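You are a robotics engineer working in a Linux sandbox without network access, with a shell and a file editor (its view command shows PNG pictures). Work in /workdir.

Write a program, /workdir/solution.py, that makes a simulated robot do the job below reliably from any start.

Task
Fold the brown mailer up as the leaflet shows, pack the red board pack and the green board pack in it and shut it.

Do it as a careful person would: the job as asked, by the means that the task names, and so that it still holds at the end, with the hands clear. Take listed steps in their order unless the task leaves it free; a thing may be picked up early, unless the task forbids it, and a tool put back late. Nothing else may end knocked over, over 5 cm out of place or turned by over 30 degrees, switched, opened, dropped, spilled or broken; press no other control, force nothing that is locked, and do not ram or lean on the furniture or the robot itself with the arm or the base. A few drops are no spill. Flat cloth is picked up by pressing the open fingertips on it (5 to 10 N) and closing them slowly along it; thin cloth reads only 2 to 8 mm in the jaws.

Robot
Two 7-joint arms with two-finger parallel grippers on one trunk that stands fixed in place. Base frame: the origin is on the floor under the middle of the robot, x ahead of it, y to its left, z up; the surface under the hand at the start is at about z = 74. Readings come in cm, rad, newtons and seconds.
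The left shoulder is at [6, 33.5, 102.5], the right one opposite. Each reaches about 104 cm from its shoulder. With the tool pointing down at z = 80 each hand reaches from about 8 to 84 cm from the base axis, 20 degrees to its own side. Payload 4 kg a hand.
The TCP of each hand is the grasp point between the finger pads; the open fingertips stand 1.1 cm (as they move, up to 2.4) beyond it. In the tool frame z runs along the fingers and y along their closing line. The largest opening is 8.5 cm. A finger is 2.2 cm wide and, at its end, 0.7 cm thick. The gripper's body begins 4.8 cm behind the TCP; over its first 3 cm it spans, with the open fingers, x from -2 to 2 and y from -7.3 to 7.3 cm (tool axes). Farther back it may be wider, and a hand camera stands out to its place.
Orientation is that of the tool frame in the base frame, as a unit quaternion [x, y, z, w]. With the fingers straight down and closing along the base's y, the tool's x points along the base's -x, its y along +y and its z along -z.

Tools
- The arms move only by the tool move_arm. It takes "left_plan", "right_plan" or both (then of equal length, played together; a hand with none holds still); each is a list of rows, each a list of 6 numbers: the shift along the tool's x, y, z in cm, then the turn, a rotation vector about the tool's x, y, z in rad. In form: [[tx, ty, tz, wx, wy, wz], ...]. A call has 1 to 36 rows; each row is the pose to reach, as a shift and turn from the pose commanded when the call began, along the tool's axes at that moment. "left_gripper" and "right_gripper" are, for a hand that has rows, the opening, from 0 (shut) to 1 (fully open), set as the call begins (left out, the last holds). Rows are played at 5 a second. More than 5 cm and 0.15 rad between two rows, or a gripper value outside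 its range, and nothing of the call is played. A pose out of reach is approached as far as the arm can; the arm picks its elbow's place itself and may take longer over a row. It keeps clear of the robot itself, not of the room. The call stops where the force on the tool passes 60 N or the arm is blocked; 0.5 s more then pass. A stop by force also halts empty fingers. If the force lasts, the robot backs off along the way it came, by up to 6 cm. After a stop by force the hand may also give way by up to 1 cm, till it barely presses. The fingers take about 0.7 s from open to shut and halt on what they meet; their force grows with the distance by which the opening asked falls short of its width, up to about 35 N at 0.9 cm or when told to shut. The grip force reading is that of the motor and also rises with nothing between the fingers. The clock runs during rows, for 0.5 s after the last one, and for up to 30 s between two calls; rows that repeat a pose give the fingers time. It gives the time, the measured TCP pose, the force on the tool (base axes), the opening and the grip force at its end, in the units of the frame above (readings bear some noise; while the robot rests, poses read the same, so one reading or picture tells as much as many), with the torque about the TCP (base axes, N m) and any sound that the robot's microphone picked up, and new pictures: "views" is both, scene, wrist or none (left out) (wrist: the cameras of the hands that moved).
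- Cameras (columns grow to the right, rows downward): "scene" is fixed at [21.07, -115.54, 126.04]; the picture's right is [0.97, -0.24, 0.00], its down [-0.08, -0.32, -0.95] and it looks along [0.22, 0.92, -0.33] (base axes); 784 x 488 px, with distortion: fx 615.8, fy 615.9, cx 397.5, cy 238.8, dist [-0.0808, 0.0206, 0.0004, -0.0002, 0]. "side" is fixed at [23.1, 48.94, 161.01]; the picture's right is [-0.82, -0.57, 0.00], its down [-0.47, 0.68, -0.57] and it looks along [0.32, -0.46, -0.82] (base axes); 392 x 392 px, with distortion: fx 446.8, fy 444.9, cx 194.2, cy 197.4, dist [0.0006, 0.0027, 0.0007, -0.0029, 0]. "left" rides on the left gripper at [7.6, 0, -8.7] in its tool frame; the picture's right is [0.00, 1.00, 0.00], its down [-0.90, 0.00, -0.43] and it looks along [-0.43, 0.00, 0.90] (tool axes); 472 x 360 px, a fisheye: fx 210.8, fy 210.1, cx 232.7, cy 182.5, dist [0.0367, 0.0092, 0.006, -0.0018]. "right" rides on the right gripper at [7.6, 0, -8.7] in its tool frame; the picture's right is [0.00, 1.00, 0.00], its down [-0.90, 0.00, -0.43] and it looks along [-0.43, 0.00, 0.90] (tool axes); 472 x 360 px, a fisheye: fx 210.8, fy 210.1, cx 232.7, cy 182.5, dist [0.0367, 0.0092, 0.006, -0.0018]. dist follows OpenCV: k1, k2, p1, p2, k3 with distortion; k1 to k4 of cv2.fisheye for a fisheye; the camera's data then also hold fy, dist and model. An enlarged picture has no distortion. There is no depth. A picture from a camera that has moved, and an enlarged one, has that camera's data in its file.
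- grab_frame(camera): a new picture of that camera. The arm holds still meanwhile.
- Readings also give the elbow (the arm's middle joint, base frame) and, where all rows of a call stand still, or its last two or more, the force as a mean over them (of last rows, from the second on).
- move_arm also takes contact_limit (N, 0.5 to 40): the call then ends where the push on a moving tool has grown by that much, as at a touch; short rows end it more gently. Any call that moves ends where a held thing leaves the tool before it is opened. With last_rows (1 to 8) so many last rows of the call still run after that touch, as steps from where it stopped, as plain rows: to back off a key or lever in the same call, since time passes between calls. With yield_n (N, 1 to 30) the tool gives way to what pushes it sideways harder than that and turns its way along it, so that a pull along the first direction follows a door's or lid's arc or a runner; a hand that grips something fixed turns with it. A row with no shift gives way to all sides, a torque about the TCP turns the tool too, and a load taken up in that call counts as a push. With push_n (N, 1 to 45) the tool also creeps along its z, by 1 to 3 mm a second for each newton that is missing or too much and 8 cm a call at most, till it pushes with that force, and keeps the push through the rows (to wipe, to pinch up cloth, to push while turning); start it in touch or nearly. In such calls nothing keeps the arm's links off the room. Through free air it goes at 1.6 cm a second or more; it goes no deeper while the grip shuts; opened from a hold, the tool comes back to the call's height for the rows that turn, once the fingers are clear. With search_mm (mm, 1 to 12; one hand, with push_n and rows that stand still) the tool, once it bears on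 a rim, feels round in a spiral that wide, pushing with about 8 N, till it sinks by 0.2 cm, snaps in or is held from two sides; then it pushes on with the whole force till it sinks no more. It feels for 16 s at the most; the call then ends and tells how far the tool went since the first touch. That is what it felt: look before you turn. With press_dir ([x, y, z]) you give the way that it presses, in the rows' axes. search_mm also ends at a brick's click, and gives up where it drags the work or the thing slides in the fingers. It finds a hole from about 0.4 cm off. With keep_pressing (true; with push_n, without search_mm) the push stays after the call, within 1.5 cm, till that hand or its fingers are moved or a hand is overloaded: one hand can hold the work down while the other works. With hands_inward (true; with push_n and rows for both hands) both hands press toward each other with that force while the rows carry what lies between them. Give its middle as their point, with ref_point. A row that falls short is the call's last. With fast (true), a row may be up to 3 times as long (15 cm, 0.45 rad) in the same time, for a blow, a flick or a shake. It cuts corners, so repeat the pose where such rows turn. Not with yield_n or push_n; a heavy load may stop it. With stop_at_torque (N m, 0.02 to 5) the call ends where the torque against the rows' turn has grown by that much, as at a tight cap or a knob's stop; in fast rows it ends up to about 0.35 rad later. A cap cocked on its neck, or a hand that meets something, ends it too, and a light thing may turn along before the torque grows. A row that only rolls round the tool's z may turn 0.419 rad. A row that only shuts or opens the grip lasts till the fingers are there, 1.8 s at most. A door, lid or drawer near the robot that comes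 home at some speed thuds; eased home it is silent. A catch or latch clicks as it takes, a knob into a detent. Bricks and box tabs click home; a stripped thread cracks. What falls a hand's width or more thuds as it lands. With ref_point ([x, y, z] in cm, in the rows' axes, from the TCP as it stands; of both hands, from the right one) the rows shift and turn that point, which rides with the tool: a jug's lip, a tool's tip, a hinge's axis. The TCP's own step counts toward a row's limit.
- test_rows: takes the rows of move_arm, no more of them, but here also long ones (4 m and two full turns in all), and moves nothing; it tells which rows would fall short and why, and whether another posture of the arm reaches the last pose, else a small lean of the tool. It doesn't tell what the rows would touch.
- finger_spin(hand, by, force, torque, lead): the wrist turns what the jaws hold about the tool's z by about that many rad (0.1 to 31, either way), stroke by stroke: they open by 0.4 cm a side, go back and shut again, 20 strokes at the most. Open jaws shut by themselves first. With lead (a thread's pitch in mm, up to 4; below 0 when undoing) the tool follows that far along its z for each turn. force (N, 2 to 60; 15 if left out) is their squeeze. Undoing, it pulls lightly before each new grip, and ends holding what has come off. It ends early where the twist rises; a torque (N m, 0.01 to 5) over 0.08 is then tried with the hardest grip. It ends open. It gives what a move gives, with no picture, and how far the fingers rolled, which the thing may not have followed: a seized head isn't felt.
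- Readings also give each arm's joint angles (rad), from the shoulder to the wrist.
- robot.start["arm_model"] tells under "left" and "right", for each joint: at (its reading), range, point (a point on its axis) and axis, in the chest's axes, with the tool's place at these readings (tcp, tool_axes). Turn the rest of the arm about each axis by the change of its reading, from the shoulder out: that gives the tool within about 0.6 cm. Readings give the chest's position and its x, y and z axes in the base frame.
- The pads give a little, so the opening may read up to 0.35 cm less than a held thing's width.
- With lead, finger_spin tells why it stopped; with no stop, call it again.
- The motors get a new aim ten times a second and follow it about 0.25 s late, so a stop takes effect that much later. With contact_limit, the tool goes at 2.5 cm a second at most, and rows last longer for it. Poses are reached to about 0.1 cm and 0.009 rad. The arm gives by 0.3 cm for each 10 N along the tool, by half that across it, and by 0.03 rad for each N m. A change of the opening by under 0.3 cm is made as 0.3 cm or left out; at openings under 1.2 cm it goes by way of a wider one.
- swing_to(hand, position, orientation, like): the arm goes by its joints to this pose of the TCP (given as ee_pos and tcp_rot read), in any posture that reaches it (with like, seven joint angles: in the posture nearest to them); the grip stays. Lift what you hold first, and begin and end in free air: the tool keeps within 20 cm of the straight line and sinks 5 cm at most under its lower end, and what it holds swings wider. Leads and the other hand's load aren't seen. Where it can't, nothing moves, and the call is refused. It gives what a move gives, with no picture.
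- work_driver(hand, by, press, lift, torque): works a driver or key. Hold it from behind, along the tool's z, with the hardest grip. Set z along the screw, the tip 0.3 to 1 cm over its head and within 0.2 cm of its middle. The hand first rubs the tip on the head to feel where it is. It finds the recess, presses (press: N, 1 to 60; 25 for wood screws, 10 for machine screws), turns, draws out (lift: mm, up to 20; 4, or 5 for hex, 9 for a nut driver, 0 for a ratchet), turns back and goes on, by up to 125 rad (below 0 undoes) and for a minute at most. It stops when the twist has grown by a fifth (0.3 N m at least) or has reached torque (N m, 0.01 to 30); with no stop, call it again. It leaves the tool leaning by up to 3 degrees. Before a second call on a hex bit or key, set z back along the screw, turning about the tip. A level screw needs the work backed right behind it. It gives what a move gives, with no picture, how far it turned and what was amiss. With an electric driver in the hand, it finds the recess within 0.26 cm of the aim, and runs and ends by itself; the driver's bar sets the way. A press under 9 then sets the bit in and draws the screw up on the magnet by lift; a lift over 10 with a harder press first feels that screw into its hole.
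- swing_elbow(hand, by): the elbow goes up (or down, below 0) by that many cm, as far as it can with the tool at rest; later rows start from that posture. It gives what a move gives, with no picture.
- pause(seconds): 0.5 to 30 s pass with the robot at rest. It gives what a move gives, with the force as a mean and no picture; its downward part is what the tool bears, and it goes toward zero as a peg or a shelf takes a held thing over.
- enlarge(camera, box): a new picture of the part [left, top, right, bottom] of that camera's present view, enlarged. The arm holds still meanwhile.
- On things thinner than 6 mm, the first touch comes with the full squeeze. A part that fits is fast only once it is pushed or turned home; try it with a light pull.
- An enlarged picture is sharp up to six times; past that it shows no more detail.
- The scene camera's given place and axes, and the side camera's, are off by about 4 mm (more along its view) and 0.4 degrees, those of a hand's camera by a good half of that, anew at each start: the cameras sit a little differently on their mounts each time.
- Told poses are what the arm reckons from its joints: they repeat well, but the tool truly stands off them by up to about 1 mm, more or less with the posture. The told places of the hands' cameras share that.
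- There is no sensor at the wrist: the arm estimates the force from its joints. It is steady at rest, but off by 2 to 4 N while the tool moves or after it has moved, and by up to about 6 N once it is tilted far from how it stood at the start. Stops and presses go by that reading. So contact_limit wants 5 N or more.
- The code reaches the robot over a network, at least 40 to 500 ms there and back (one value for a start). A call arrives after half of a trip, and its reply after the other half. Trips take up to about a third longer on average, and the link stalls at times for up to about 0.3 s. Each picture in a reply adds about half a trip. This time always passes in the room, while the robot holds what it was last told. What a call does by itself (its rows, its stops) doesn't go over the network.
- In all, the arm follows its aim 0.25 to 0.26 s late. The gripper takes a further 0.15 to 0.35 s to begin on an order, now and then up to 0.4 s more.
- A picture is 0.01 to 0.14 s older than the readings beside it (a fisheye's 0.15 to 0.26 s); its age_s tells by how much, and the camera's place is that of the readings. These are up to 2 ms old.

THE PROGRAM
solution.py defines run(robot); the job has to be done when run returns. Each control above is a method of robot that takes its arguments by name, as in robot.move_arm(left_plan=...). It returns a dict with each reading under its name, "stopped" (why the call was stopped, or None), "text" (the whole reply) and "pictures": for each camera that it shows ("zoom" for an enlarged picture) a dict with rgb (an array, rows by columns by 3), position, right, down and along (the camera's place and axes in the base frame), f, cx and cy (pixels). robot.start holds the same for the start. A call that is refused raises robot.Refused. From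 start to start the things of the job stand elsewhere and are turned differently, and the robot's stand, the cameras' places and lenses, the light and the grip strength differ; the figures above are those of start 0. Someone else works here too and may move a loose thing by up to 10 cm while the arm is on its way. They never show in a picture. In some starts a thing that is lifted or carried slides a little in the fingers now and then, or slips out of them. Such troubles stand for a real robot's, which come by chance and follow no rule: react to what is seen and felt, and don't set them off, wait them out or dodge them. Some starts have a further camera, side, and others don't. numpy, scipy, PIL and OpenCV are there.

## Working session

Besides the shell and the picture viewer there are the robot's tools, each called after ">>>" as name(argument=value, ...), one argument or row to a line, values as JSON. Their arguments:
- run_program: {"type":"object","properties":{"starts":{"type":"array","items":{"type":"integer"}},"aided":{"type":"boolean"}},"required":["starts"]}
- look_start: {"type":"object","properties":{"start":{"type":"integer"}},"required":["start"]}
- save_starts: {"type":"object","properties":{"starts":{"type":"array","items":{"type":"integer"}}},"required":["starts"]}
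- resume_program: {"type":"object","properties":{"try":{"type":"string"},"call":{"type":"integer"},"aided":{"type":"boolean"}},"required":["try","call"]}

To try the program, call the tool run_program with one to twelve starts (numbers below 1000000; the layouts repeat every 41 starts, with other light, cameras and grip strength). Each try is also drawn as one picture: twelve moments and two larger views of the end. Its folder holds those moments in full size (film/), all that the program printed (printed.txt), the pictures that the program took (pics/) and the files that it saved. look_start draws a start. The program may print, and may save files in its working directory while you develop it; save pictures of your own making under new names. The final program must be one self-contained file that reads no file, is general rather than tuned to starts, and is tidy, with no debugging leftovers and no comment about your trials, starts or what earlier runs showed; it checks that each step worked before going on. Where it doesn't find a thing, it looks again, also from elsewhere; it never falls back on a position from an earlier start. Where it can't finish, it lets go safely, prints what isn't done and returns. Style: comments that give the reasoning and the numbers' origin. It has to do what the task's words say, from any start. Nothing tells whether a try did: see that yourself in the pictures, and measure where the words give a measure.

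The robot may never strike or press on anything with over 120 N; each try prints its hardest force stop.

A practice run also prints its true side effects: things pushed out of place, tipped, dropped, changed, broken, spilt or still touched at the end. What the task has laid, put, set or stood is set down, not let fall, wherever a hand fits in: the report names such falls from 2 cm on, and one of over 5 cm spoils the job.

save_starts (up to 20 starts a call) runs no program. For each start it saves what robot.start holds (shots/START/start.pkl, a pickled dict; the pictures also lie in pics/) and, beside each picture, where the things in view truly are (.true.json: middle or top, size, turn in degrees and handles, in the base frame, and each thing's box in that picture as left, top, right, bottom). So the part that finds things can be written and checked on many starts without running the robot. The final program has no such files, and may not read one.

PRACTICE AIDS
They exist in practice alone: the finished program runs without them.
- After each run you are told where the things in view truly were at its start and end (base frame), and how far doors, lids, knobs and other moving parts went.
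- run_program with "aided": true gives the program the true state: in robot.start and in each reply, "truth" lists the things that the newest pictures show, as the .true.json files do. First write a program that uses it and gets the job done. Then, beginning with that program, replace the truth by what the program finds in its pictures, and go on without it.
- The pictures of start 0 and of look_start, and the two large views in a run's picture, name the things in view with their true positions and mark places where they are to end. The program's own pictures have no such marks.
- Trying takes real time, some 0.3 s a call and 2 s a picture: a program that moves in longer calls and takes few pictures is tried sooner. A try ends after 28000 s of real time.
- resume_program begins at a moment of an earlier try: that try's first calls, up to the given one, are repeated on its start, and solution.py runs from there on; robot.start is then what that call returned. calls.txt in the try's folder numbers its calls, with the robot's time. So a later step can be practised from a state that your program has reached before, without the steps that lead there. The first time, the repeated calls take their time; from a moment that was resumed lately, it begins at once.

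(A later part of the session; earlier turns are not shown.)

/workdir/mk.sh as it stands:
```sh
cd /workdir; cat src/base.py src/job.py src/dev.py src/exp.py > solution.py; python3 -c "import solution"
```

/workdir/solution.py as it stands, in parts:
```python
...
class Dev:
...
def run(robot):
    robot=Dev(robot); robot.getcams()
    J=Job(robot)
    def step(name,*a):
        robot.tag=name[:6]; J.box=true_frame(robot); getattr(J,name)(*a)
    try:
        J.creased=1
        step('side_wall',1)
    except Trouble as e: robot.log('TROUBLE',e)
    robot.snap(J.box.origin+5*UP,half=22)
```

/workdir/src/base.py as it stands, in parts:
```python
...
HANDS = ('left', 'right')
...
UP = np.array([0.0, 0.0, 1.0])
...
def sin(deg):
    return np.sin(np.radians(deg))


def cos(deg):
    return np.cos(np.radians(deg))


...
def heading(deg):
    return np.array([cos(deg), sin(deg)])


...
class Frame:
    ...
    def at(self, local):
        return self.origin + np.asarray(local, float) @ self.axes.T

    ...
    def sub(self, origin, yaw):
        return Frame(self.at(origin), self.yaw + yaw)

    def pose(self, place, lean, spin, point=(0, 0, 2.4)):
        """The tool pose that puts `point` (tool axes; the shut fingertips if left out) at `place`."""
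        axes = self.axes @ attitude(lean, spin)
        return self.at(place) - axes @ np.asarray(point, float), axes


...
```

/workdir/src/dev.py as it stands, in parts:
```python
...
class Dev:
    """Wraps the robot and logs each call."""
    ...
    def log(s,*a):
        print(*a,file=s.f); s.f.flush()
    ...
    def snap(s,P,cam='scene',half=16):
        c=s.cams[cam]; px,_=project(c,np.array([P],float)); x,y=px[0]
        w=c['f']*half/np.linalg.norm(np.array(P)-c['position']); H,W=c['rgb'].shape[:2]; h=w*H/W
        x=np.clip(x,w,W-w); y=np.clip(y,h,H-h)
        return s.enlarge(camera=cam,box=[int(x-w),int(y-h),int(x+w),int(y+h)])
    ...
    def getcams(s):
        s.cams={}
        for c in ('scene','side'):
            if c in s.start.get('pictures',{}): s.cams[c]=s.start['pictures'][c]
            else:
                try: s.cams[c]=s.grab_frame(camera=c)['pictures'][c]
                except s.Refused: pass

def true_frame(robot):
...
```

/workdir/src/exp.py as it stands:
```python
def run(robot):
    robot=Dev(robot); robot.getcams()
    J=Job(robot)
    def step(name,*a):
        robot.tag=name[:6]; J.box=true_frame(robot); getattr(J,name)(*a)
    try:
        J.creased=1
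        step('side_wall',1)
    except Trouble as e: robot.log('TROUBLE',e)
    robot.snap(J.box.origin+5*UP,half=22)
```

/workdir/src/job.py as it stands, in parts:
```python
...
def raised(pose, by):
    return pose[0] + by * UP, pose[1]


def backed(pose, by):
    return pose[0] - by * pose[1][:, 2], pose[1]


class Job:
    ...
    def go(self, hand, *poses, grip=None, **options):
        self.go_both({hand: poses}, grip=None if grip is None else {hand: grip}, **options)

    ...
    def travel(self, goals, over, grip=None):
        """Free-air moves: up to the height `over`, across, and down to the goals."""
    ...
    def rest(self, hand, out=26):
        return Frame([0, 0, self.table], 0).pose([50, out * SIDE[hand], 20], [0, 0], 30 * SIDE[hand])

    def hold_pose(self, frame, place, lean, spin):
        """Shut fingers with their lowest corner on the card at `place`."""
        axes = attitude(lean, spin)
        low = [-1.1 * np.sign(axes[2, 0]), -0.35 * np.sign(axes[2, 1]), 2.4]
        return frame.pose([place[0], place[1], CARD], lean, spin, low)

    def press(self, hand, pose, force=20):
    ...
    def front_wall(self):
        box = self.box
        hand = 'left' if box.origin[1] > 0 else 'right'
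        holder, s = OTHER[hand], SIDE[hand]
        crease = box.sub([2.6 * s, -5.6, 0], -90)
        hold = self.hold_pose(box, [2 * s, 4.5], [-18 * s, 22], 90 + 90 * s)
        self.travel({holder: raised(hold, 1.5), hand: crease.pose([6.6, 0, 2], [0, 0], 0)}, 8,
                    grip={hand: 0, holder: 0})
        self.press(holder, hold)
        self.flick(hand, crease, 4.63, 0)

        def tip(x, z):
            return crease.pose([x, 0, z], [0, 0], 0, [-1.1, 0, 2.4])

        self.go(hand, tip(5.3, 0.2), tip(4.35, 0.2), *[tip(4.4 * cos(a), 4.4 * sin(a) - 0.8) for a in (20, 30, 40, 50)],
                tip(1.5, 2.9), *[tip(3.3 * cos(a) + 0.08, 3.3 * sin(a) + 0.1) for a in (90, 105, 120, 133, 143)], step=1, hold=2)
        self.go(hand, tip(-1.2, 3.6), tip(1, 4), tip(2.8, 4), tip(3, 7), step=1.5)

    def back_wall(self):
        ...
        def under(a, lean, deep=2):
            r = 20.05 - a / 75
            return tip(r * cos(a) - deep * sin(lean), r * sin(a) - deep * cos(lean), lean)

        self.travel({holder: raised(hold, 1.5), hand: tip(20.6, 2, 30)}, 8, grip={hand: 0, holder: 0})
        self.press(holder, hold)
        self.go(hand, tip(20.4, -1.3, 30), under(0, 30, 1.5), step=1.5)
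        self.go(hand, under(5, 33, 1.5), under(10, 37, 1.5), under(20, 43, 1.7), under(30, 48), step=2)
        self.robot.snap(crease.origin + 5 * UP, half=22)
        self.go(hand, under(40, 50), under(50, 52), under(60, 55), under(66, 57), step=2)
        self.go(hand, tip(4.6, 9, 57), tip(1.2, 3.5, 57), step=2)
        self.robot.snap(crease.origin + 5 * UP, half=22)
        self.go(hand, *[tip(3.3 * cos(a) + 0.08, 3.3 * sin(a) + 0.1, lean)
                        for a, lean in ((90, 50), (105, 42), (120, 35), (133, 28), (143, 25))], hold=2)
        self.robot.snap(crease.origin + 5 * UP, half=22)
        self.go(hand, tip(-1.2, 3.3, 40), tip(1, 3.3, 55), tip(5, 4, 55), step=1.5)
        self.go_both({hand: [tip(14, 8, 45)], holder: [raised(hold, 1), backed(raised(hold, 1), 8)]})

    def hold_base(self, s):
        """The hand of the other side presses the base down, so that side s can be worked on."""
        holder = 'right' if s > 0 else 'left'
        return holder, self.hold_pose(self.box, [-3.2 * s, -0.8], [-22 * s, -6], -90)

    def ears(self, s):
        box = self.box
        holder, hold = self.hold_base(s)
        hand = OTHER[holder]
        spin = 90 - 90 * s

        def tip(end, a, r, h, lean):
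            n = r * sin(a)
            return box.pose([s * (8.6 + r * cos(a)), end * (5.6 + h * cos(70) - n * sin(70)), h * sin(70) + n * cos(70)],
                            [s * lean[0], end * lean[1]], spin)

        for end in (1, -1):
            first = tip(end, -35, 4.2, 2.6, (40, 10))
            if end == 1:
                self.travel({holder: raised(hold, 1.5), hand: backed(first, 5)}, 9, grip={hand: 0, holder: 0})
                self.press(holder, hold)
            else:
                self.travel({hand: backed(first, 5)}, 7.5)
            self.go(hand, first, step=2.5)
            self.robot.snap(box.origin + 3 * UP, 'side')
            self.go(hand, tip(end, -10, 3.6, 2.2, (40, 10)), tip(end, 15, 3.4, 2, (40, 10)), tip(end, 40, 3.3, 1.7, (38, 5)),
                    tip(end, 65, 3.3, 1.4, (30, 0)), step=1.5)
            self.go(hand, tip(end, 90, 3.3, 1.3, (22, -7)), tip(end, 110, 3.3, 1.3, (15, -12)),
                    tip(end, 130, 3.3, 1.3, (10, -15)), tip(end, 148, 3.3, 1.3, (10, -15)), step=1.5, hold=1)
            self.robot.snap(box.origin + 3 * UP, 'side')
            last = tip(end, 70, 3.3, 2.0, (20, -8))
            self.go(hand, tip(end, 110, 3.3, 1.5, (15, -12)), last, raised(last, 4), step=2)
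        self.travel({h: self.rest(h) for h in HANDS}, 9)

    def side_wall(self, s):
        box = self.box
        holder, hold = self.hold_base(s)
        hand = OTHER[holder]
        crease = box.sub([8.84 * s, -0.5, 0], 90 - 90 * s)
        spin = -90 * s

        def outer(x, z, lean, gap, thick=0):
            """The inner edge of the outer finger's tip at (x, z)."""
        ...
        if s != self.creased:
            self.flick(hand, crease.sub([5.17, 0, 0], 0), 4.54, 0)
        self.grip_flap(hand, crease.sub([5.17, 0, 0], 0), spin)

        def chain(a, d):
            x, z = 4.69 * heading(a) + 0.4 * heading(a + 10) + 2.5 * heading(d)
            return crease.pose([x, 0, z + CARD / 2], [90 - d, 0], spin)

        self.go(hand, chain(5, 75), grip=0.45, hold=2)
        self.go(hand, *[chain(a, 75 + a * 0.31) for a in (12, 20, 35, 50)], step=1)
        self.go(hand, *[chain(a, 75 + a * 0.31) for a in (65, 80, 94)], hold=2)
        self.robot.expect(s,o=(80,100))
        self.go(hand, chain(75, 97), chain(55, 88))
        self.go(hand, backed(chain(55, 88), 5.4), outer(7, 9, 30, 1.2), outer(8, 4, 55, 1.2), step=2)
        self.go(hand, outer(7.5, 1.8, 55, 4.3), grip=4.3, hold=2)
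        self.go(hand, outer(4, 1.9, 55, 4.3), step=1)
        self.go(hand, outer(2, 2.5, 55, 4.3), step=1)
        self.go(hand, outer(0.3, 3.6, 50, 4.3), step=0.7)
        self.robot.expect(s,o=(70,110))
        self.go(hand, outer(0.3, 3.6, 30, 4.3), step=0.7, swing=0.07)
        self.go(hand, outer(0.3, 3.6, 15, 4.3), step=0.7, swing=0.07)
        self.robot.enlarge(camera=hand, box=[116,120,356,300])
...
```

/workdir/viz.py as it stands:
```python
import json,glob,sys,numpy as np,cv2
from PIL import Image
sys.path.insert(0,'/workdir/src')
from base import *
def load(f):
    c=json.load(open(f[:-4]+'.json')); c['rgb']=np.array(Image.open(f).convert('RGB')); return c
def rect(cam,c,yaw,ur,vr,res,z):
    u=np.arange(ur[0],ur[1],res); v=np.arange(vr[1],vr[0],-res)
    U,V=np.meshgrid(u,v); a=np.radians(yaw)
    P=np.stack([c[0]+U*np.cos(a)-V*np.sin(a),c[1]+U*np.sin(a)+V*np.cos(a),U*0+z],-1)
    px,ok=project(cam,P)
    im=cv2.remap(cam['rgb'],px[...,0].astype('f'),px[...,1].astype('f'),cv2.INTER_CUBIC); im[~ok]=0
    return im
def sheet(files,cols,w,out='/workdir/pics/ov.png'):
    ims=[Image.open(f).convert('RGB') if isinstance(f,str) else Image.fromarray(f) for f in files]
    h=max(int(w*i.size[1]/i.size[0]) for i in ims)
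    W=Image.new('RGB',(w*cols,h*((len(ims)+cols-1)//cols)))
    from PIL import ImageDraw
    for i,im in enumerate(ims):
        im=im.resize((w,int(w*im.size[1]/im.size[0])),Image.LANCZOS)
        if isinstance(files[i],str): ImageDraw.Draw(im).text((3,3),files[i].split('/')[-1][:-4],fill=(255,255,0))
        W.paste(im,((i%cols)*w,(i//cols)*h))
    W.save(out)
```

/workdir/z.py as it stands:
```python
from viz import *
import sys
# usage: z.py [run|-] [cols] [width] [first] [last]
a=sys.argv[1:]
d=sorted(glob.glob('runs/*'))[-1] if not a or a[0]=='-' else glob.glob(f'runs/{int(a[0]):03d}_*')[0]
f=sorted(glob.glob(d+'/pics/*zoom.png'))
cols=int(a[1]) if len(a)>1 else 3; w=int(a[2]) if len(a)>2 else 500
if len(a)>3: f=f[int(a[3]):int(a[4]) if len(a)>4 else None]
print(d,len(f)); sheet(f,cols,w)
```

View /workdir/pics/ov.png

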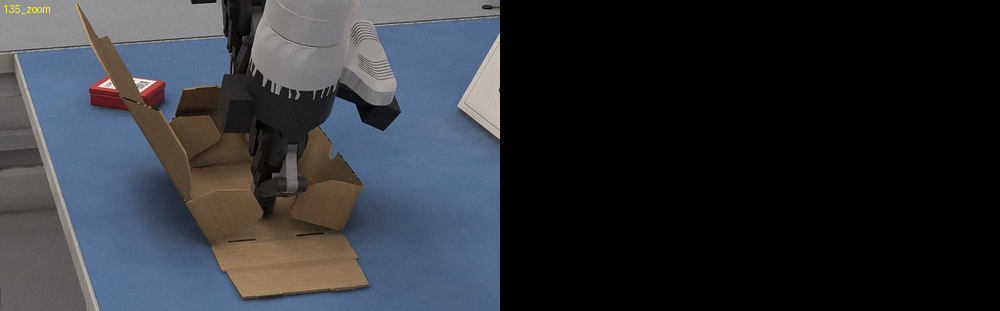

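```bash
cd /workdir && ./lg - x | tail -5; ls runs/022_start0/film runs/022_start0/pics; tail -1 runs/022_start0/truth.jsonl | python3 -c "
import json,sys
d=json.loads(sys.stdin.read())
for t in d['truth']:
    if 'right' in t['name'] and 'ear' not in t['name']: print(t)
"
```

```text
10 L:[51.2,14.0,79.2]f[0,-4,-2]o0.39 ro18 
11 L:[51.3,12.9,81.4]f[1,0,-1] R:[50.2,-4.8,76.6]f[-3,-1,3] [50.4,-0.9] y88 ro23 rt13 ri50 stopped in row 4 (left hand): the held thing left the tool
12 L:[51.2,11.0,82.9] R:[50.2,-4.8,76.5]f[-9,-4,22] ro36 ri53 
13 L:[51.1,6.3,84.0]o0.55 R:[50.2,-4.7,76.5] ro71 ri47 
TROUBLE expected ro in (80, 100): 71.1
runs/022_start0/film:
00_180s.png
01_180s.png
02_184s.png
03_184s.png
04_184s.png
05_195s.png
06_195s.png
07_205s.png
08_205s.png
09_205s.png
10_208s.png
11_208s.png

runs/022_start0/pics:
120_scene.json
120_scene.png
121_side.json
121_side.png
135_zoom.json
135_zoom.png
{'name': 'brown mailer right inner wall', 'centre': [50.6, 8.0, 80.8], 'handles': [[50.6, 7.0, 81.9]], 'moves': 'turns', 'axis': [1.0, -0.03, 0.0], 'pivot': [50.7, 9.5, 79.0], 'now': 47.5, 'shut_open': [90.0, 0.0]}
{'name': 'brown mailer right wall top', 'centre': [50.7, 9.5, 78.8], 'moves': 'turns', 'axis': [1.0, -0.03, 0.0], 'pivot': [50.7, 9.5, 78.5], 'now': 12.7, 'shut_open': [90.0, 0.0]}
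{'name': 'brown mailer right outer wall', 'centre': [50.7, 8.7, 76.3], 'moves': 'turns', 'axis': [1.0, -0.03, 0.0], 'pivot': [50.6, 7.9, 74.1], 'now': 70.9, 'shut_open': [90.0, 0.0]}
{'name': 'brown mailer right lid wing', 'centre': [40.5, 9.1, 83.5], 'handles': [[40.1, 10.5, 84.7]], 'moves': 'turns', 'axis': [0.47, -0.01, -0.88], 'pivot': [40.3, 7.4, 83.1], 'now': 9.2, 'shut_open': [90.0, 0.0]}
```

View /workdir/runs/022_start0/film.png

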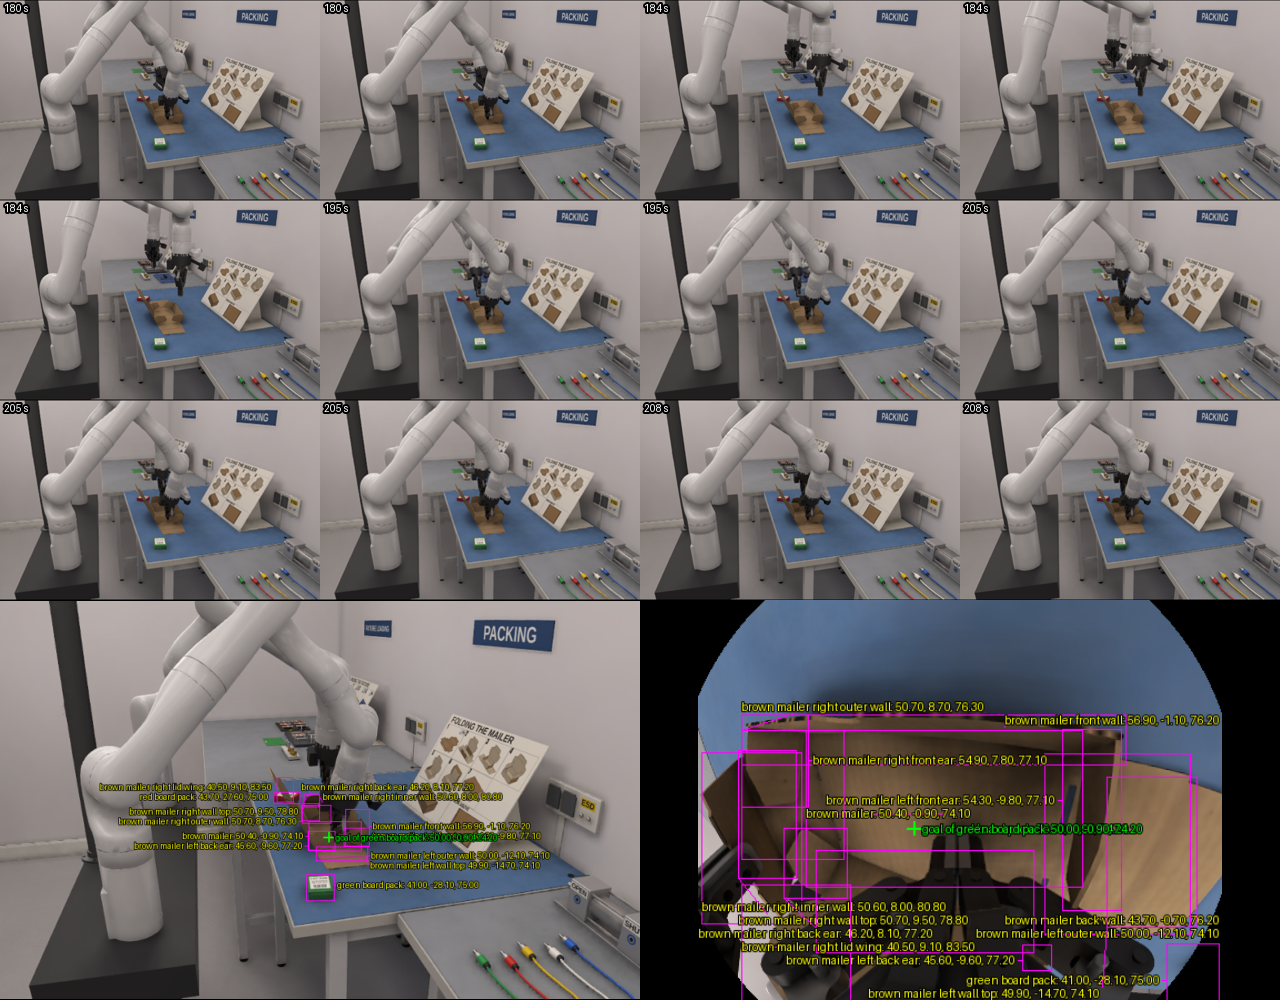

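```bash
cd /workdir && python3 - <<'E'
s=open('src/job.py').read()
s=s.replace("grip=0.45, hold=2)","grip=0.7, hold=2)")
s=s.replace("+ 2.5 * heading(d)","+ 0.7 * heading(d)").replace("for a in (65, 80, 94)]","for a in (65, 80, 96)]").replace("backed(chain(55, 88), 5.4)","backed(chain(55, 88), 4.6)")
open('src/job.py','w').write(s)
E
sh mk.sh
```

```text
(no output)
```

>>> resume_program(
  try="015_start0",
  call=89,
  aided=true,
)

```text
start 0: the program ran to its end; ended at 242 s after 36 calls; force stops 0; side effects: none; picture: runs/023_start0/film.png
truly, at the start (base frame, cm): brown mailer middle [47.8, -4.2, 74.1], turned -96.0 degrees; red board pack middle [43.7, 27.6, 75.0], turned 54.0 degrees; brown mailer inside top [48.2, -4.2, 74.2], turned -96.0 degrees; green board pack middle [41.0, -28.1, 75.0], turned -8.0 degrees; brown mailer right inner wall middle [46.0, -20.4, 74.1], turned to 0.0 degrees (shut 90.0, open 0.0); brown mailer right wall top middle [46.3, -17.9, 74.1], turned to 0.0 degrees (shut 90.0, open 0.0); brown mailer right outer wall middle [46.6, -15.3, 74.1], turned to -0.0 degrees (shut 90.0, open 0.0); brown mailer right back ear middle [54.4, -16.0, 74.1], turned to 0.0 degrees (shut 90.0, open 0.0); brown mailer right front ear middle [38.9, -14.3, 74.1], turned to -0.0 degrees (shut 90.0, open 0.0); brown mailer right lid wing middle [62.7, -15.6, 74.1], turned to 0.0 degrees (shut 90.0, open 0.0); brown mailer back wall middle [55.7, -5.0, 74.1], turned to -0.0 degrees (shut 90.0, open 0.0); brown mailer left inner wall middle [49.6, 12.0, 74.1], turned to 0.0 degrees (shut 90.0, open 0.0); brown mailer left front ear middle [41.3, 7.6, 74.1], turned to -0.0 degrees (shut 90.0, open 0.0); brown mailer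 left wall top middle [49.3, 9.5, 74.1], turned to 0.0 degrees (shut 90.0, open 0.0); brown mailer left outer wall middle [49.0, 7.0, 74.1], turned to -0.0 degrees (shut 90.0, open 0.0); brown mailer front wall middle [40.0, -3.3, 74.1], turned to 0.0 degrees (shut 90.0, open 0.0)
truly, at the end (base frame, cm): brown mailer middle [50.5, -0.9, 74.1], turned 88.0 degrees; red board pack middle [43.7, 27.6, 75.0], turned 54.0 degrees; brown mailer inside top [50.1, -0.9, 74.2], turned 88.0 degrees; green board pack middle [41.0, -28.1, 75.0], turned -8.0 degrees; brown mailer left lid wing middle [41.6, -10.0, 84.2], turned to 34.0 degrees (shut 90.0, open 0.0); brown mailer right lid wing middle [41.6, 9.1, 83.9], turned to 9.2 degrees (shut 90.0, open 0.0); brown mailer right inner wall middle [50.9, 10.1, 80.3], turned to 57.0 degrees (shut 90.0, open 0.0); brown mailer right wall top middle [50.9, 11.0, 78.0], turned to 7.3 degrees (shut 90.0, open 0.0); brown mailer left inner wall middle [49.9, -17.2, 74.2], turned to 0.0 degrees (shut 90.0, open 0.0); brown mailer left wall top middle [50.0, -14.6, 74.1], turned to 1.2 degrees (shut 90.0, open 0.0); brown mailer left front ear middle [54.3, -9.8, 77.0], turned to 86.3 degrees (shut 90.0, open 0.0); brown mailer left back ear middle [46.0, -9.6, 77.0], turned to 84.0 degrees (shut 90.0, open 0.0); brown mailer left outer wall middle [50.1, -12.1, 74.1], turned to 0.0 degrees (shut 90.0, open 0.0); brown mailer right outer wall middle [50.9, 9.4, 76.0], turned to 51.8 degrees (shut 90.0, open 0.0); brown mailer right back ear middle [46.6, 8.1, 77.0], turned to 84.4 degrees (shut 90.0, open 0.0); brown mailer right front ear middle [54.9, 7.8, 77.0], turned to 84.5 degrees (shut 90.0, open 0.0)
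truly, parts that move: brown mailer right inner wall turns from 90 (shut) to 0 (open) degrees: 0 at the start, 0 to 98.5 on the way, 57 at the end; brown mailer right wall top turns from 90 (shut) to 0 (open) degrees: 0 at the start, -0.2 to 13.6 on the way, 7.3 at the end; brown mailer right outer wall turns from 90 (shut) to 0 (open) degrees: -0 at the start, -0 to 94.5 on the way, 51.8 at the end; brown mailer right back ear turns from 90 (shut) to 0 (open) degrees: 0 at the start, 0 to 99.1 on the way, 84.4 at the end; brown mailer right front ear turns from 90 (shut) to 0 (open) degrees: -0 at the start, -0 to 100.9 on the way, 84.5 at the end; brown mailer right lid wing turns from 90 (shut) to 0 (open) degrees: 0 at the start, 0 to 9.2 on the way, 9.2 at the end; brown mailer back wall turns from 90 (shut) to 0 (open) degrees: -0 at the start, -0 to 68.5 on the way, 68.5 at the end; brown mailer left inner wall turns from 90 (shut) to 0 (open) degrees: 0 at the start, 0 to 0 on the way, 0 at the end
```

```bash
cd /workdir && ./lg - ; python3 z.py - 2 500
```

```text
0 star  L:o0.0 R:o0.0 [50.3,-0.9] y88 lbe84 lfe86 rbe84 rfe84 rt7 ri32 lw34 rw9 
3 SIDE_W F67 B63 
4 R:f[-4,0,6] 
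5 R:f[-7,-4,19] 
6 L:o4.02 
7 L:f[-1,2,3] 
8 L:f[0,0,-1] 
9 L:o1.21 ro2 rt10 ri40 
10 L:o0.59 ro6 rt13 ri51 
11 ro38 ri48 
12 L:f[1,0,5]o0.66 [50.4,-0.9] y88 rbe90 rfe90 ro90 rt5 ri19 
13 L:f[1,-1,0]o0.59 rbe84 rfe84 ro53 ri29 
14 ro43 rt7 ri31 
15 L:o4.33 
16 ro72 
17 rbe89 rfe89 ro89 
18 rbe96 rfe96 ro92 rt11 ri42 
19 L:f[0,2,2] rbe99 rfe101 ro94 rt9 ri65 
20 L:f[-1,1,10]o4.52 rbe93 rfe94 ro92 rt3 ri82 
22 L:f[-6,-1,21]o4.84 rbe89 rfe90 ro90 ri89 
24 L:f[-2,-8,19] 
25 L:f[-6,-1,28]o4.02 rt-0 ri93 
26 L:f[-12,0,46]o3.39 R:f[-4,-1,16] B65 rbe92 rfe92 rt2 
27 L:o2.77 
28 L:f[-15,0,51] rbe90 ri96 
29 [50.5,-0.9] y88 rfe90 
31 L:f[-12,-5,49] B67 ri98 
32 L:f[-10,-5,46] F69 rt4 
33 L:f[1,0,0]o2.46 R:f[-2,0,2] rbe84 rfe84 ro54 rt8 ri61 stopped in row 2 (left hand): the held thing left the tool
34 R:f[-6,-3,19] 
35 R:f[-2,0,1] ro52 ri57 
runs/023_start0 4
```

View /workdir/pics/ov.png

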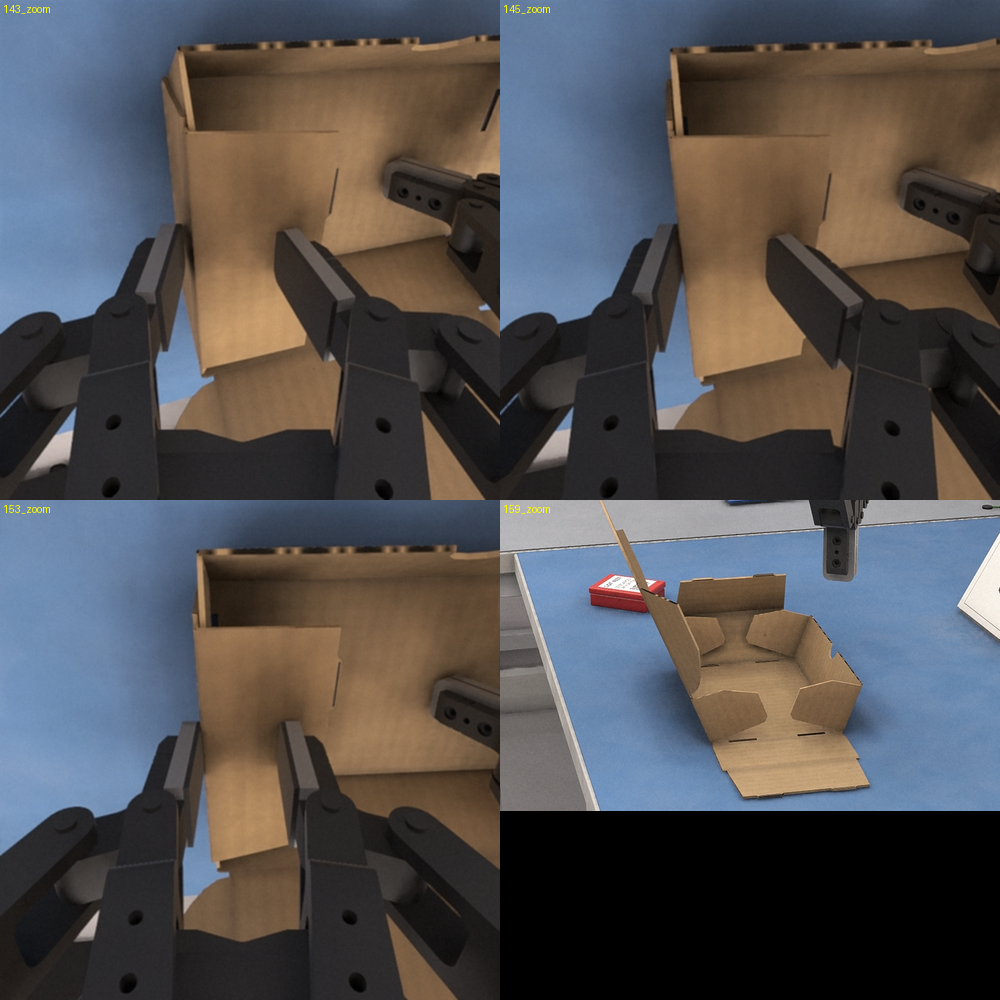

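```bash
cd /workdir && grep -H -E "F1[3-9][0-9]" runs/00*/log.txt runs/010*/log.txt | cut -c1-260 | head -20
```

```text
runs/009_start0/log.txt:19 move bend160 L[51.2,2.2,76.6] f[-1,2,20] o0.0 R[44.0,-4.7,78.2] f[-6,0,11] o0.0 | [48.3,-4.5,74.1] y-94 t0 F145 lfe-14 rfe-14
```

```bash
cd /workdir && sed -n 12,30p runs/009_start0/log.txt | cut -c1-200; ls runs/009_start0; grep -n "bend" -B3 -A8 runs/009_start0/solution.py 2>/dev/null | tail -40
```

```text
13 move release L[51.2,2.2,76.6] f[-2,2,20] o0.0 R[37.2,-4.0,77.6] f[-1,-2,2] o0.0 | [48.3,-4.5,74.1] y-94 t0 F48
14 move bend120 L[51.2,2.2,76.6] f[-2,2,20] o0.0 R[42.6,-4.6,79.6] f[-4,0,2] o0.0 | [48.3,-4.5,74.1] y-94 t0 F110
15 move release L[51.2,2.2,76.6] f[-1,2,20] o0.0 R[37.8,-4.1,78.1] f[-2,-2,-1] o0.0 | [48.3,-4.5,74.1] y-94 t0 F56
16 move bend140 L[51.2,2.2,76.6] f[-1,2,20] o0.0 R[43.4,-4.7,78.9] f[-4,0,3] o0.0 | [48.3,-4.5,74.1] y-94 t0 F129
18 move release L[51.2,2.2,76.6] f[-2,2,21] o0.0 R[39.0,-4.2,79.1] f[-2,-2,1] o0.0 | [48.3,-4.5,74.1] y-94 t0 F69
19 move bend160 L[51.2,2.2,76.6] f[-1,2,20] o0.0 R[44.0,-4.7,78.2] f[-6,0,11] o0.0 | [48.3,-4.5,74.1] y-94 t0 F145 lfe-14 rfe-14
20 move release L[51.2,2.2,76.6] f[-1,2,20] o0.0 R[40.8,-4.4,79.8] f[-2,0,1] o0.0 | [48.3,-4.5,74.1] y-94 t0 F81 lfe-4 rfe-4
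21 paus release L[51.2,2.2,76.6] f[-1,2,20] o0.0 R[40.8,-4.4,79.8] f[-2,0,1] o0.0 | [48.3,-4.5,74.1] y-94 t0 F81 lfe-4 rfe-4
calls.txt
film
film.png
log.txt
pics
printed.txt
solution.py
truth.jsonl
189-    low=50
190-    for a in (70,90,105,120,140,160):
191-        if F()<20: break
192:        robot.tag=f'bend{a}'
193-        A.move({'right':[C(t) for t in np.arange(a,low,-15)[::-1]]},hold=2)
194-        if a in(140,): robot.snap([42,-6,76])
195-        robot.tag='release'
196-        low=a-70 if a>90 else 25
197-        A.move({'right':[C(t) for t in np.linspace(a,low,4)]},hold=1)
198-    robot.pause(seconds=5)
199-    robot.snap([42,-6,76])
```

```bash
cd /workdir && cp src/exp.py /tmp/exp_side.py && cat > src/exp.py <<'E'
def run(robot):
    robot=Dev(robot); robot.getcams()
    J=Job(robot); J.box=box=true_frame(robot)
    hand,holder,s='right','left',-1
    crease = box.sub([2.6 * s, -5.6, 0], -90)
    hold = J.hold_pose(box, [2 * s, 4.5], [-18 * s, 28], 90 + 90 * s)
    def tip(x, z): return crease.pose([x, 0, z], [0, 0], 0, [-1.1, 0, 2.4])
    def arc(a,r=3.8): return tip(r*cos(a)+0.08*sin(a), r*sin(a)+0.08-0.08*cos(a))
    try:
        J.travel({holder: raised(hold, 1.5), hand: tip(3,3.6)}, 8, grip={hand: 0, holder: 0})
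        J.press(holder, hold)
        for peak,wait in ((142,0),(142,0),(142,20),(153,0),(162,0),(172,0),(172,0)):
            robot.tag=f'b{peak}_{wait}'
            J.go(hand,*[arc(a) for a in (70,90,110,130,140,(140+peak)/2,peak)],hold=2)
            if wait: robot.pause(seconds=wait)
            if peak==172: robot.snap(box.at([-8,-4,0]),half=9)
            J.go(hand,*[arc(a) for a in (140,120,100,80,65)],hold=2)
        robot.pause(seconds=20)
    except Trouble as e: robot.log('TROUBLE',e)
E
sh mk.sh
```

```text
(no output)
```

>>> resume_program(
  try="013_start0",
  call=35,
  aided=true,
)

```text
start 0: the program ran to its end; ended at 170 s after 23 calls; force stops 0; side effects: pk box is still touched; picture: runs/024_start0/film.png
truly, at the start (base frame, cm): brown mailer middle [47.8, -4.2, 74.1], turned -96.0 degrees; red board pack middle [43.7, 27.6, 75.0], turned 54.0 degrees; brown mailer inside top [48.2, -4.2, 74.2], turned -96.0 degrees; green board pack middle [41.0, -28.1, 75.0], turned -8.0 degrees; brown mailer right inner wall middle [46.0, -20.4, 74.1], turned to 0.0 degrees (shut 90.0, open 0.0); brown mailer right wall top middle [46.3, -17.9, 74.1], turned to 0.0 degrees (shut 90.0, open 0.0); brown mailer right outer wall middle [46.6, -15.3, 74.1], turned to -0.0 degrees (shut 90.0, open 0.0); brown mailer right back ear middle [54.4, -16.0, 74.1], turned to 0.0 degrees (shut 90.0, open 0.0); brown mailer right front ear middle [38.9, -14.3, 74.1], turned to -0.0 degrees (shut 90.0, open 0.0); brown mailer right lid wing middle [62.7, -15.6, 74.1], turned to 0.0 degrees (shut 90.0, open 0.0); brown mailer back wall middle [55.7, -5.0, 74.1], turned to -0.0 degrees (shut 90.0, open 0.0); brown mailer left inner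 wall middle [49.6, 12.0, 74.1], turned to 0.0 degrees (shut 90.0, open 0.0); brown mailer left front ear middle [41.3, 7.6, 74.1], turned to -0.0 degrees (shut 90.0, open 0.0); brown mailer left wall top middle [49.3, 9.5, 74.1], turned to 0.0 degrees (shut 90.0, open 0.0); brown mailer left outer wall middle [49.0, 7.0, 74.1], turned to -0.0 degrees (shut 90.0, open 0.0); brown mailer front wall middle [40.0, -3.3, 74.1], turned to 0.0 degrees (shut 90.0, open 0.0)
truly, at the end (base frame, cm): brown mailer middle [49.9, -1.1, 74.1], turned 89.0 degrees; red board pack middle [43.7, 27.6, 75.0], turned 54.0 degrees; brown mailer inside top [49.5, -1.1, 74.2], turned 89.0 degrees; green board pack middle [41.0, -28.1, 75.0], turned -8.0 degrees; brown mailer back wall middle [42.0, -1.1, 74.1], turned to 0.1 degrees (shut 90.0, open 0.0); brown mailer front wall middle [55.4, -1.2, 76.4], turned to 93.8 degrees (shut 90.0, open 0.0); brown mailer left front ear middle [56.8, -11.7, 76.4], turned to -37.5 degrees (shut 90.0, open 0.0); brown mailer left back ear middle [42.0, -12.1, 74.1], turned to 0.2 degrees (shut 90.0, open 0.0); brown mailer left outer wall middle [49.8, -12.3, 74.1], turned to 0.0 degrees (shut 90.0, open 0.0); brown mailer lid middle [34.1, -1.0, 74.1], turned to -0.1 degrees (shut 90.0, open 0.0); brown mailer left wall top middle [49.8, -14.9, 74.1], turned to 0.0 degrees (shut 90.0, open 0.0); brown mailer left lid wing middle [33.8, -10.7, 74.1], turned to 0.2 degrees (shut 90.0, open 0.0); brown mailer right front ear middle [56.9, 9.3, 76.4], turned to -37.5 degrees (shut 90.0, open 0.0); brown mailer right back ear middle [42.2, 9.9, 74.1], turned to 0.1 degrees (shut 90.0, open 0.0); brown mailer right outer wall middle [50.0, 10.1,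 74.1], turned to 0.2 degrees (shut 90.0, open 0.0); brown mailer left inner wall middle [49.8, -17.5, 74.1], turned to 0.0 degrees (shut 90.0, open 0.0)
truly, parts that move: brown mailer right inner wall turns from 90 (shut) to 0 (open) degrees: 0 at the start, 0 to 32.4 on the way, 32.4 at the end; brown mailer right wall top turns from 90 (shut) to 0 (open) degrees: 0 at the start, 0 to 7.1 on the way, 7.1 at the end; brown mailer right outer wall turns from 90 (shut) to 0 (open) degrees: -0 at the start, -0 to 0.2 on the way, 0.2 at the end; brown mailer right back ear turns from 90 (shut) to 0 (open) degrees: 0 at the start, 0 to 0.1 on the way, 0.1 at the end; brown mailer right front ear turns from 90 (shut) to 0 (open) degrees: -0 at the start, -73.3 to -0 on the way, -37.5 at the end; brown mailer right lid wing turns from 90 (shut) to 0 (open) degrees: 0 at the start, 0 to 0.1 on the way, 0.1 at the end; brown mailer back wall turns from 90 (shut) to 0 (open) degrees: -0 at the start, -0 to 0.1 on the way, 0.1 at the end; brown mailer left inner wall turns from 90 (shut) to 0 (open) degrees: 0 at the start, 0 to 0 on the way, 0 at the end
```

```bash
cd /workdir && ./lg - ; python3 z.py - 2 500
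```

```text
0 star  L:o0.0 R:o0.0 [49.8,-1.0] y89 rt7 ri32 
3 F72 
4 L:f[-1,1,5] 
5 L:f[-5,3,19] 
6 B142_0 R:f[3,-2,1] F139 lfe-3 rfe-3 
7 R:f[-1,-1,0] F77 lfe-1 rfe-1 
8 F140 lfe-4 rfe-4 
9 [49.8,-1.1] y89 F80 lfe-1 rfe-1 
10 B142_20 F139 lfe-3 rfe-3 
11 paus [49.9,-1.1] y89 lfe-5 rfe-5 
12 F83 lfe-1 rfe-1 
13 B153_0 R:f[3,-3,6] F145 lfe-15 rfe-15 
14 R:f[-2,1,-2] F85 lfe-3 rfe-3 
15 B162_0 R:f[2,-2,9] F150 lfe-26 rfe-26 
16 R:f[-1,1,1] F87 lfe-12 rfe-12 
17 B172_0 R:f[2,-3,15] F156 lfe-47 rfe-47 
19 R:f[-3,-1,1] F91 lfe-34 rfe-34 
20 R:f[0,-2,10] F162 lfe-73 rfe-73 
22 R:f[-1,0,0] F94 lfe-38 rfe-38 
23 paus L:f[-2,1,17] 
runs/024_start0 2
```

```bash
cd /workdir && python3 - <<'E'
s=open('src/job.py').read()
s=s.replace('''tip(1.5, 2.9), *[tip(3.3 * cos(a) + 0.08, 3.3 * sin(a) + 0.1) for a in (90, 105, 120, 133, 143)], step=1, hold=2)
        self.go(hand, tip(-1.2, 3.6), tip(1, 4), tip(2.8, 4), tip(3, 7), step=1.5)''','''tip(1.5, 2.9), *[tip(3.5 * cos(a) + 0.08, 3.5 * sin(a) + 0.1) for a in (90, 105, 120, 133, 145, 156)], step=1)
        self.robot.pause(seconds=6)
        self.go(hand, tip(-2.6, 2.4), tip(-1.2, 3.4), tip(1.5, 3.8), tip(2, 7), step=1.5)''')
s=s.replace('''(133, 28), (143, 25))], hold=2)
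        self.robot.snap(crease.origin + 5 * UP, half=22)
        self.go(hand, tip(-1.2, 3.3, 40)''','''(133, 28), (145, 22), (158, 18))])
        self.robot.pause(seconds=6)
        self.robot.snap(crease.origin + 5 * UP, half=22)
        self.go(hand, tip(-2.3, 2.4, 28), tip(-1.2, 3.3, 40)''')
s=s.replace("step=2)\n        self.robot.snap(crease.origin + 5 * UP, half=22)\n","step=2)\n")
old=s[s.index("        spin = 90 - 90 * s\n\n        def tip(end"):s.index("    def side_wall")]
new='''
        def tip(end, a, r, h, out):
            n = r * sin(a)
            return box.pose([s * (8.6 + r * cos(a)), end * (5.7 - n), h + n / 12], [s * out, -24 if end > 0 else -3], -90)

        for end in (1, -1):
            first = tip(end, -52 if end > 0 else -45, 4.8, 2.6, 38)
            if end == 1:
                self.travel({holder: raised(hold, 1.5), hand: backed(first, 9)}, 7.5, grip={hand: 0, holder: 0})
                self.press(holder, hold)
            else:
                self.travel({hand: backed(first, 5)}, 7)
            self.go(hand, first, step=2.5)
            self.go(hand, tip(end, -20, 3.6, 2.2, 38), tip(end, 10, 3.3, 2, 38), tip(end, 40, 3.3, 1.7, 36),
                    tip(end, 65, 3.3, 1.4, 32), step=1.5)
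            last = tip(end, 65, 3.3, 2.0, 25)
            self.go(hand, tip(end, 90, 3.3, 1.2, 25), tip(end, 110, 3.3, 1.2, 18), tip(end, 127, 3.3, 1.2, 14),
                    *[tip(end, 140, 3.3, 1.2, 12)] * 5, tip(end, 110, 3.3, 1.3, 18), last, raised(last, 4), step=1.5)
        self.travel({h: self.rest(h) for h in HANDS}, 8)

'''
s=s.replace(old,new)
s=s.replace("[-22 * s, -6], -90)","[-22 * s, -10], -90)")
open('src/job.py','w').write(s)
s=open('/tmp/exp_side.py').read()
s=s.replace("        step('side_wall',1)\n","""        step('front_wall'); J.travel({h:J.rest(h) for h in HANDS},8)
        step('back_wall'); J.travel({h:J.rest(h) for h in HANDS},8)
        step('ears',-1); step('ears',1)
        step('side_wall',1)
""")
open('src/exp.py','w').write(s)
E
sh mk.sh
```

```text
(no output)
```

>>> resume_program(
  try="013_start0",
  call=23,
  aided=true,
)

```text
start 0: the program ran to its end; ended at 243 s after 87 calls; force stops 0; side effects: none; picture: runs/025_start0/film.png
truly, at the start (base frame, cm): brown mailer middle [47.8, -4.2, 74.1], turned -96.0 degrees; red board pack middle [43.7, 27.6, 75.0], turned 54.0 degrees; brown mailer inside top [48.2, -4.2, 74.2], turned -96.0 degrees; green board pack middle [41.0, -28.1, 75.0], turned -8.0 degrees; brown mailer right inner wall middle [46.0, -20.4, 74.1], turned to 0.0 degrees (shut 90.0, open 0.0); brown mailer right wall top middle [46.3, -17.9, 74.1], turned to 0.0 degrees (shut 90.0, open 0.0); brown mailer right outer wall middle [46.6, -15.3, 74.1], turned to -0.0 degrees (shut 90.0, open 0.0); brown mailer right back ear middle [54.4, -16.0, 74.1], turned to 0.0 degrees (shut 90.0, open 0.0); brown mailer right front ear middle [38.9, -14.3, 74.1], turned to -0.0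 degrees (shut 90.0, open 0.0); brown mailer right lid wing middle [62.7, -15.6, 74.1], turned to 0.0 degrees (shut 90.0, open 0.0); brown mailer back wall middle [55.7, -5.0, 74.1], turned to -0.0 degrees (shut 90.0, open 0.0); brown mailer left inner wall middle [49.6, 12.0, 74.1], turned to 0.0 degrees (shut 90.0, open 0.0); brown mailer left front ear middle [41.3, 7.6, 74.1], turned to -0.0 degrees (shut 90.0, open 0.0); brown mailer left wall top middle [49.3, 9.5, 74.1], turned to 0.0 degrees (shut 90.0, open 0.0); brown mailer left outer wall middle [49.0, 7.0, 74.1], turned to -0.0 degrees (shut 90.0, open 0.0); brown mailer front wall middle [40.0, -3.3, 74.1], turned to 0.0 degrees (shut 90.0, open 0.0)
truly, at the end (base frame, cm): brown mailer middle [50.5, -0.9, 74.1], turned 92.0 degrees; red board pack middle [43.7, 27.6, 75.0], turned 54.0 degrees; brown mailer inside top [50.1, -0.9, 74.2], turned 92.0 degrees; green board pack middle [41.0, -28.1, 75.0], turned -8.0 degrees; brown mailer left lid wing middle [43.8, -10.8, 84.5], turned to 1.2 degrees (shut 90.0, open 0.0); brown mailer right lid wing middle [43.2, 8.7, 84.5], turned to 0.1 degrees (shut 90.0, open 0.0); brown mailer right wall top middle [50.2, 10.9, 78.0], turned to 26.1 degrees (shut 90.0, open 0.0); brown mailer left inner wall middle [50.9, -17.2, 74.2], turned to 0.0 degrees (shut 90.0, open 0.0); brown mailer right inner wall middle [50.2, 8.9, 79.3], turned to 74.9 degrees (shut 90.0, open 0.0); brown mailer left wall top middle [50.8, -14.6, 74.1], turned to 1.1 degrees (shut 90.0, open 0.0); brown mailer left back ear middle [47.2, -9.7, 76.6], turned to 86.7 degrees (shut 90.0, open 0.0); brown mailer left front ear middle [54.3, -9.9, 76.6], turned to 78.3 degrees (shut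 90.0, open 0.0); brown mailer left outer wall middle [50.8, -12.1, 74.1], turned to 0.1 degrees (shut 90.0, open 0.0); brown mailer right outer wall middle [50.2, 9.4, 76.0], turned to 52.0 degrees (shut 90.0, open 0.0); brown mailer tuck flap middle [42.5, -1.1, 91.7], turned to 0.8 degrees (shut 90.0, open 0.0); brown mailer right front ear middle [53.8, 8.1, 76.6], turned to 82.1 degrees (shut 90.0, open 0.0)
truly, parts that move: brown mailer right inner wall turns from 90 (shut) to 0 (open) degrees: 0 at the start, 0 to 129.1 on the way, 74.9 at the end; brown mailer right wall top turns from 90 (shut) to 0 (open) degrees: 0 at the start, 0 to 53.1 on the way, 26.1 at the end; brown mailer right outer wall turns from 90 (shut) to 0 (open) degrees: -0 at the start, -0.1 to 90.6 on the way, 52 at the end; brown mailer right back ear turns from 90 (shut) to 0 (open) degrees: 0 at the start, -22.1 to 90.7 on the way, 81.4 at the end; brown mailer right front ear turns from 90 (shut) to 0 (open) degrees: -0 at the start, -27.7 to 90.8 on the way, 82.1 at the end; brown mailer right lid wing turns from 90 (shut) to 0 (open) degrees: 0 at the start, 0 to 0.1 on the way, 0.1 at the end; brown mailer back wall turns from 90 (shut) to 0 (open) degrees: -0 at the start, -0 to 150 on the way, 82.1 at the end; brown mailer left inner wall turns from 90 (shut) to 0 (open) degrees: 0 at the start, 0 to 0 on the way, 0 at the end
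```

```bash
cd /workdir && ./lg - ; python3 z.py - 3 450
```

```text
0 star  L:o0.0 R:o3.47 [49.8,-1.0] y89 rt7 ri32 
3 FRONT_ R:o0.0 
4 L:f[0,1,5] 
5 L:f[-3,4,18] 
6 R:f[-3,0,0] 
7 
8 R:f[8,2,-1] F2 
9 F24 
10 R:f[5,-1,4] F55 
11 R:f[-1,1,0] F24 
12 R:f[4,-1,9] F145 lfe-10 rfe-10 
13 paus R:f[3,-1,6] F150 lfe-28 rfe-28 
14 R:f[0,2,-1] F88 lfe-12 rfe-12 
15 L:f[1,0,0] 
16 BACK_W 
17 
18 R:f[-3,-2,6] 
19 R:f[-7,-3,19] 
20 L:f[-2,1,-1] 
21 L:f[2,0,-2] [49.9,-1.0] y89 B21 L14 T4 
22 B61 L11 
23 B68 L0 T1 
24 L:f[-6,2,9] B145 lbe-7 rbe-4 
25 paus L:f[-3,1,5] B150 lbe-22 rbe-22 
27 L:f[1,-1,-1] B88 lbe-8 rbe-8 
28 R:f[-2,0,-2] 
29 
30 
31 EARS 
32 L:f[-2,2,5] 
33 L:f[-6,5,18] 
34 R:f[-1,-1,2] B86 
35 L:f[-1,3,17] [50.3,-1.0] y91 B91 lbe78 
36 B77 lbe87 
37 R:f[-4,-3,0] 
38 R:f[-3,0,0] 
39 F91 lfe78 
40 F82 
41 L:f[1,-1,0] 
42 
43 R:f[-3,0,5] 
44 R:f[-8,-2,19] 
45 
46 L:f[0,2,0] B90 rbe80 
47 B79 
48 [50.4,-1.0] y91 
49 
50 F92 rfe77 
51 F82 rfe82 
52 R:f[-1,0,1] 
53 SIDE_W L:f[0,-1,0] 
54 R:f[-4,-1,6] 
55 R:f[-7,-3,18] 
56 L:o4.02 
57 
58 
59 L:o1.21 ro2 rt10 ri42 
60 L:o0.59 ro7 rt14 ri52 
61 ro45 rt12 ri42 
62 L:f[0,0,4]o0.7 rbe91 rfe91 ro91 rt5 ri19 
63 L:f[1,-1,0]o0.59 rbe81 rfe82 ro54 ri28 
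64 ro44 rt7 ri30 
65 L:o4.33 
66 rbe86 rfe86 ro74 ri33 
67 rbe89 rfe89 ro90 
68 rt12 ri44 
69 rt18 ri63 
70 ri79 
72 [50.4,-0.9] y91 ri99 
74 ro86 ri105 
75 L:o2.85 ro88 rt16 ri116 
76 ro90 ri129 
77 L:o2.03 rt23 
78 R:f[-2,-1,4] [50.5,-0.9] y92 B81 rt30 ri127 stopped in row 1 (left hand): the held thing left the tool
79 R:f[-6,-3,20] rt32 ri129 
80 L:o1.36 rt40 ri127 
82 L:o0.59 R:f[-3,-1,4] rt52 stopped in row 3 (left hand): the held thing left the tool
83 R:f[-6,-3,20] 
84 L:o2.54 rt41 ri120 
85 rbe81 rfe82 ro52 rt26 ri75 
86 R:f[-2,0,-1] 
runs/025_start0 5
```

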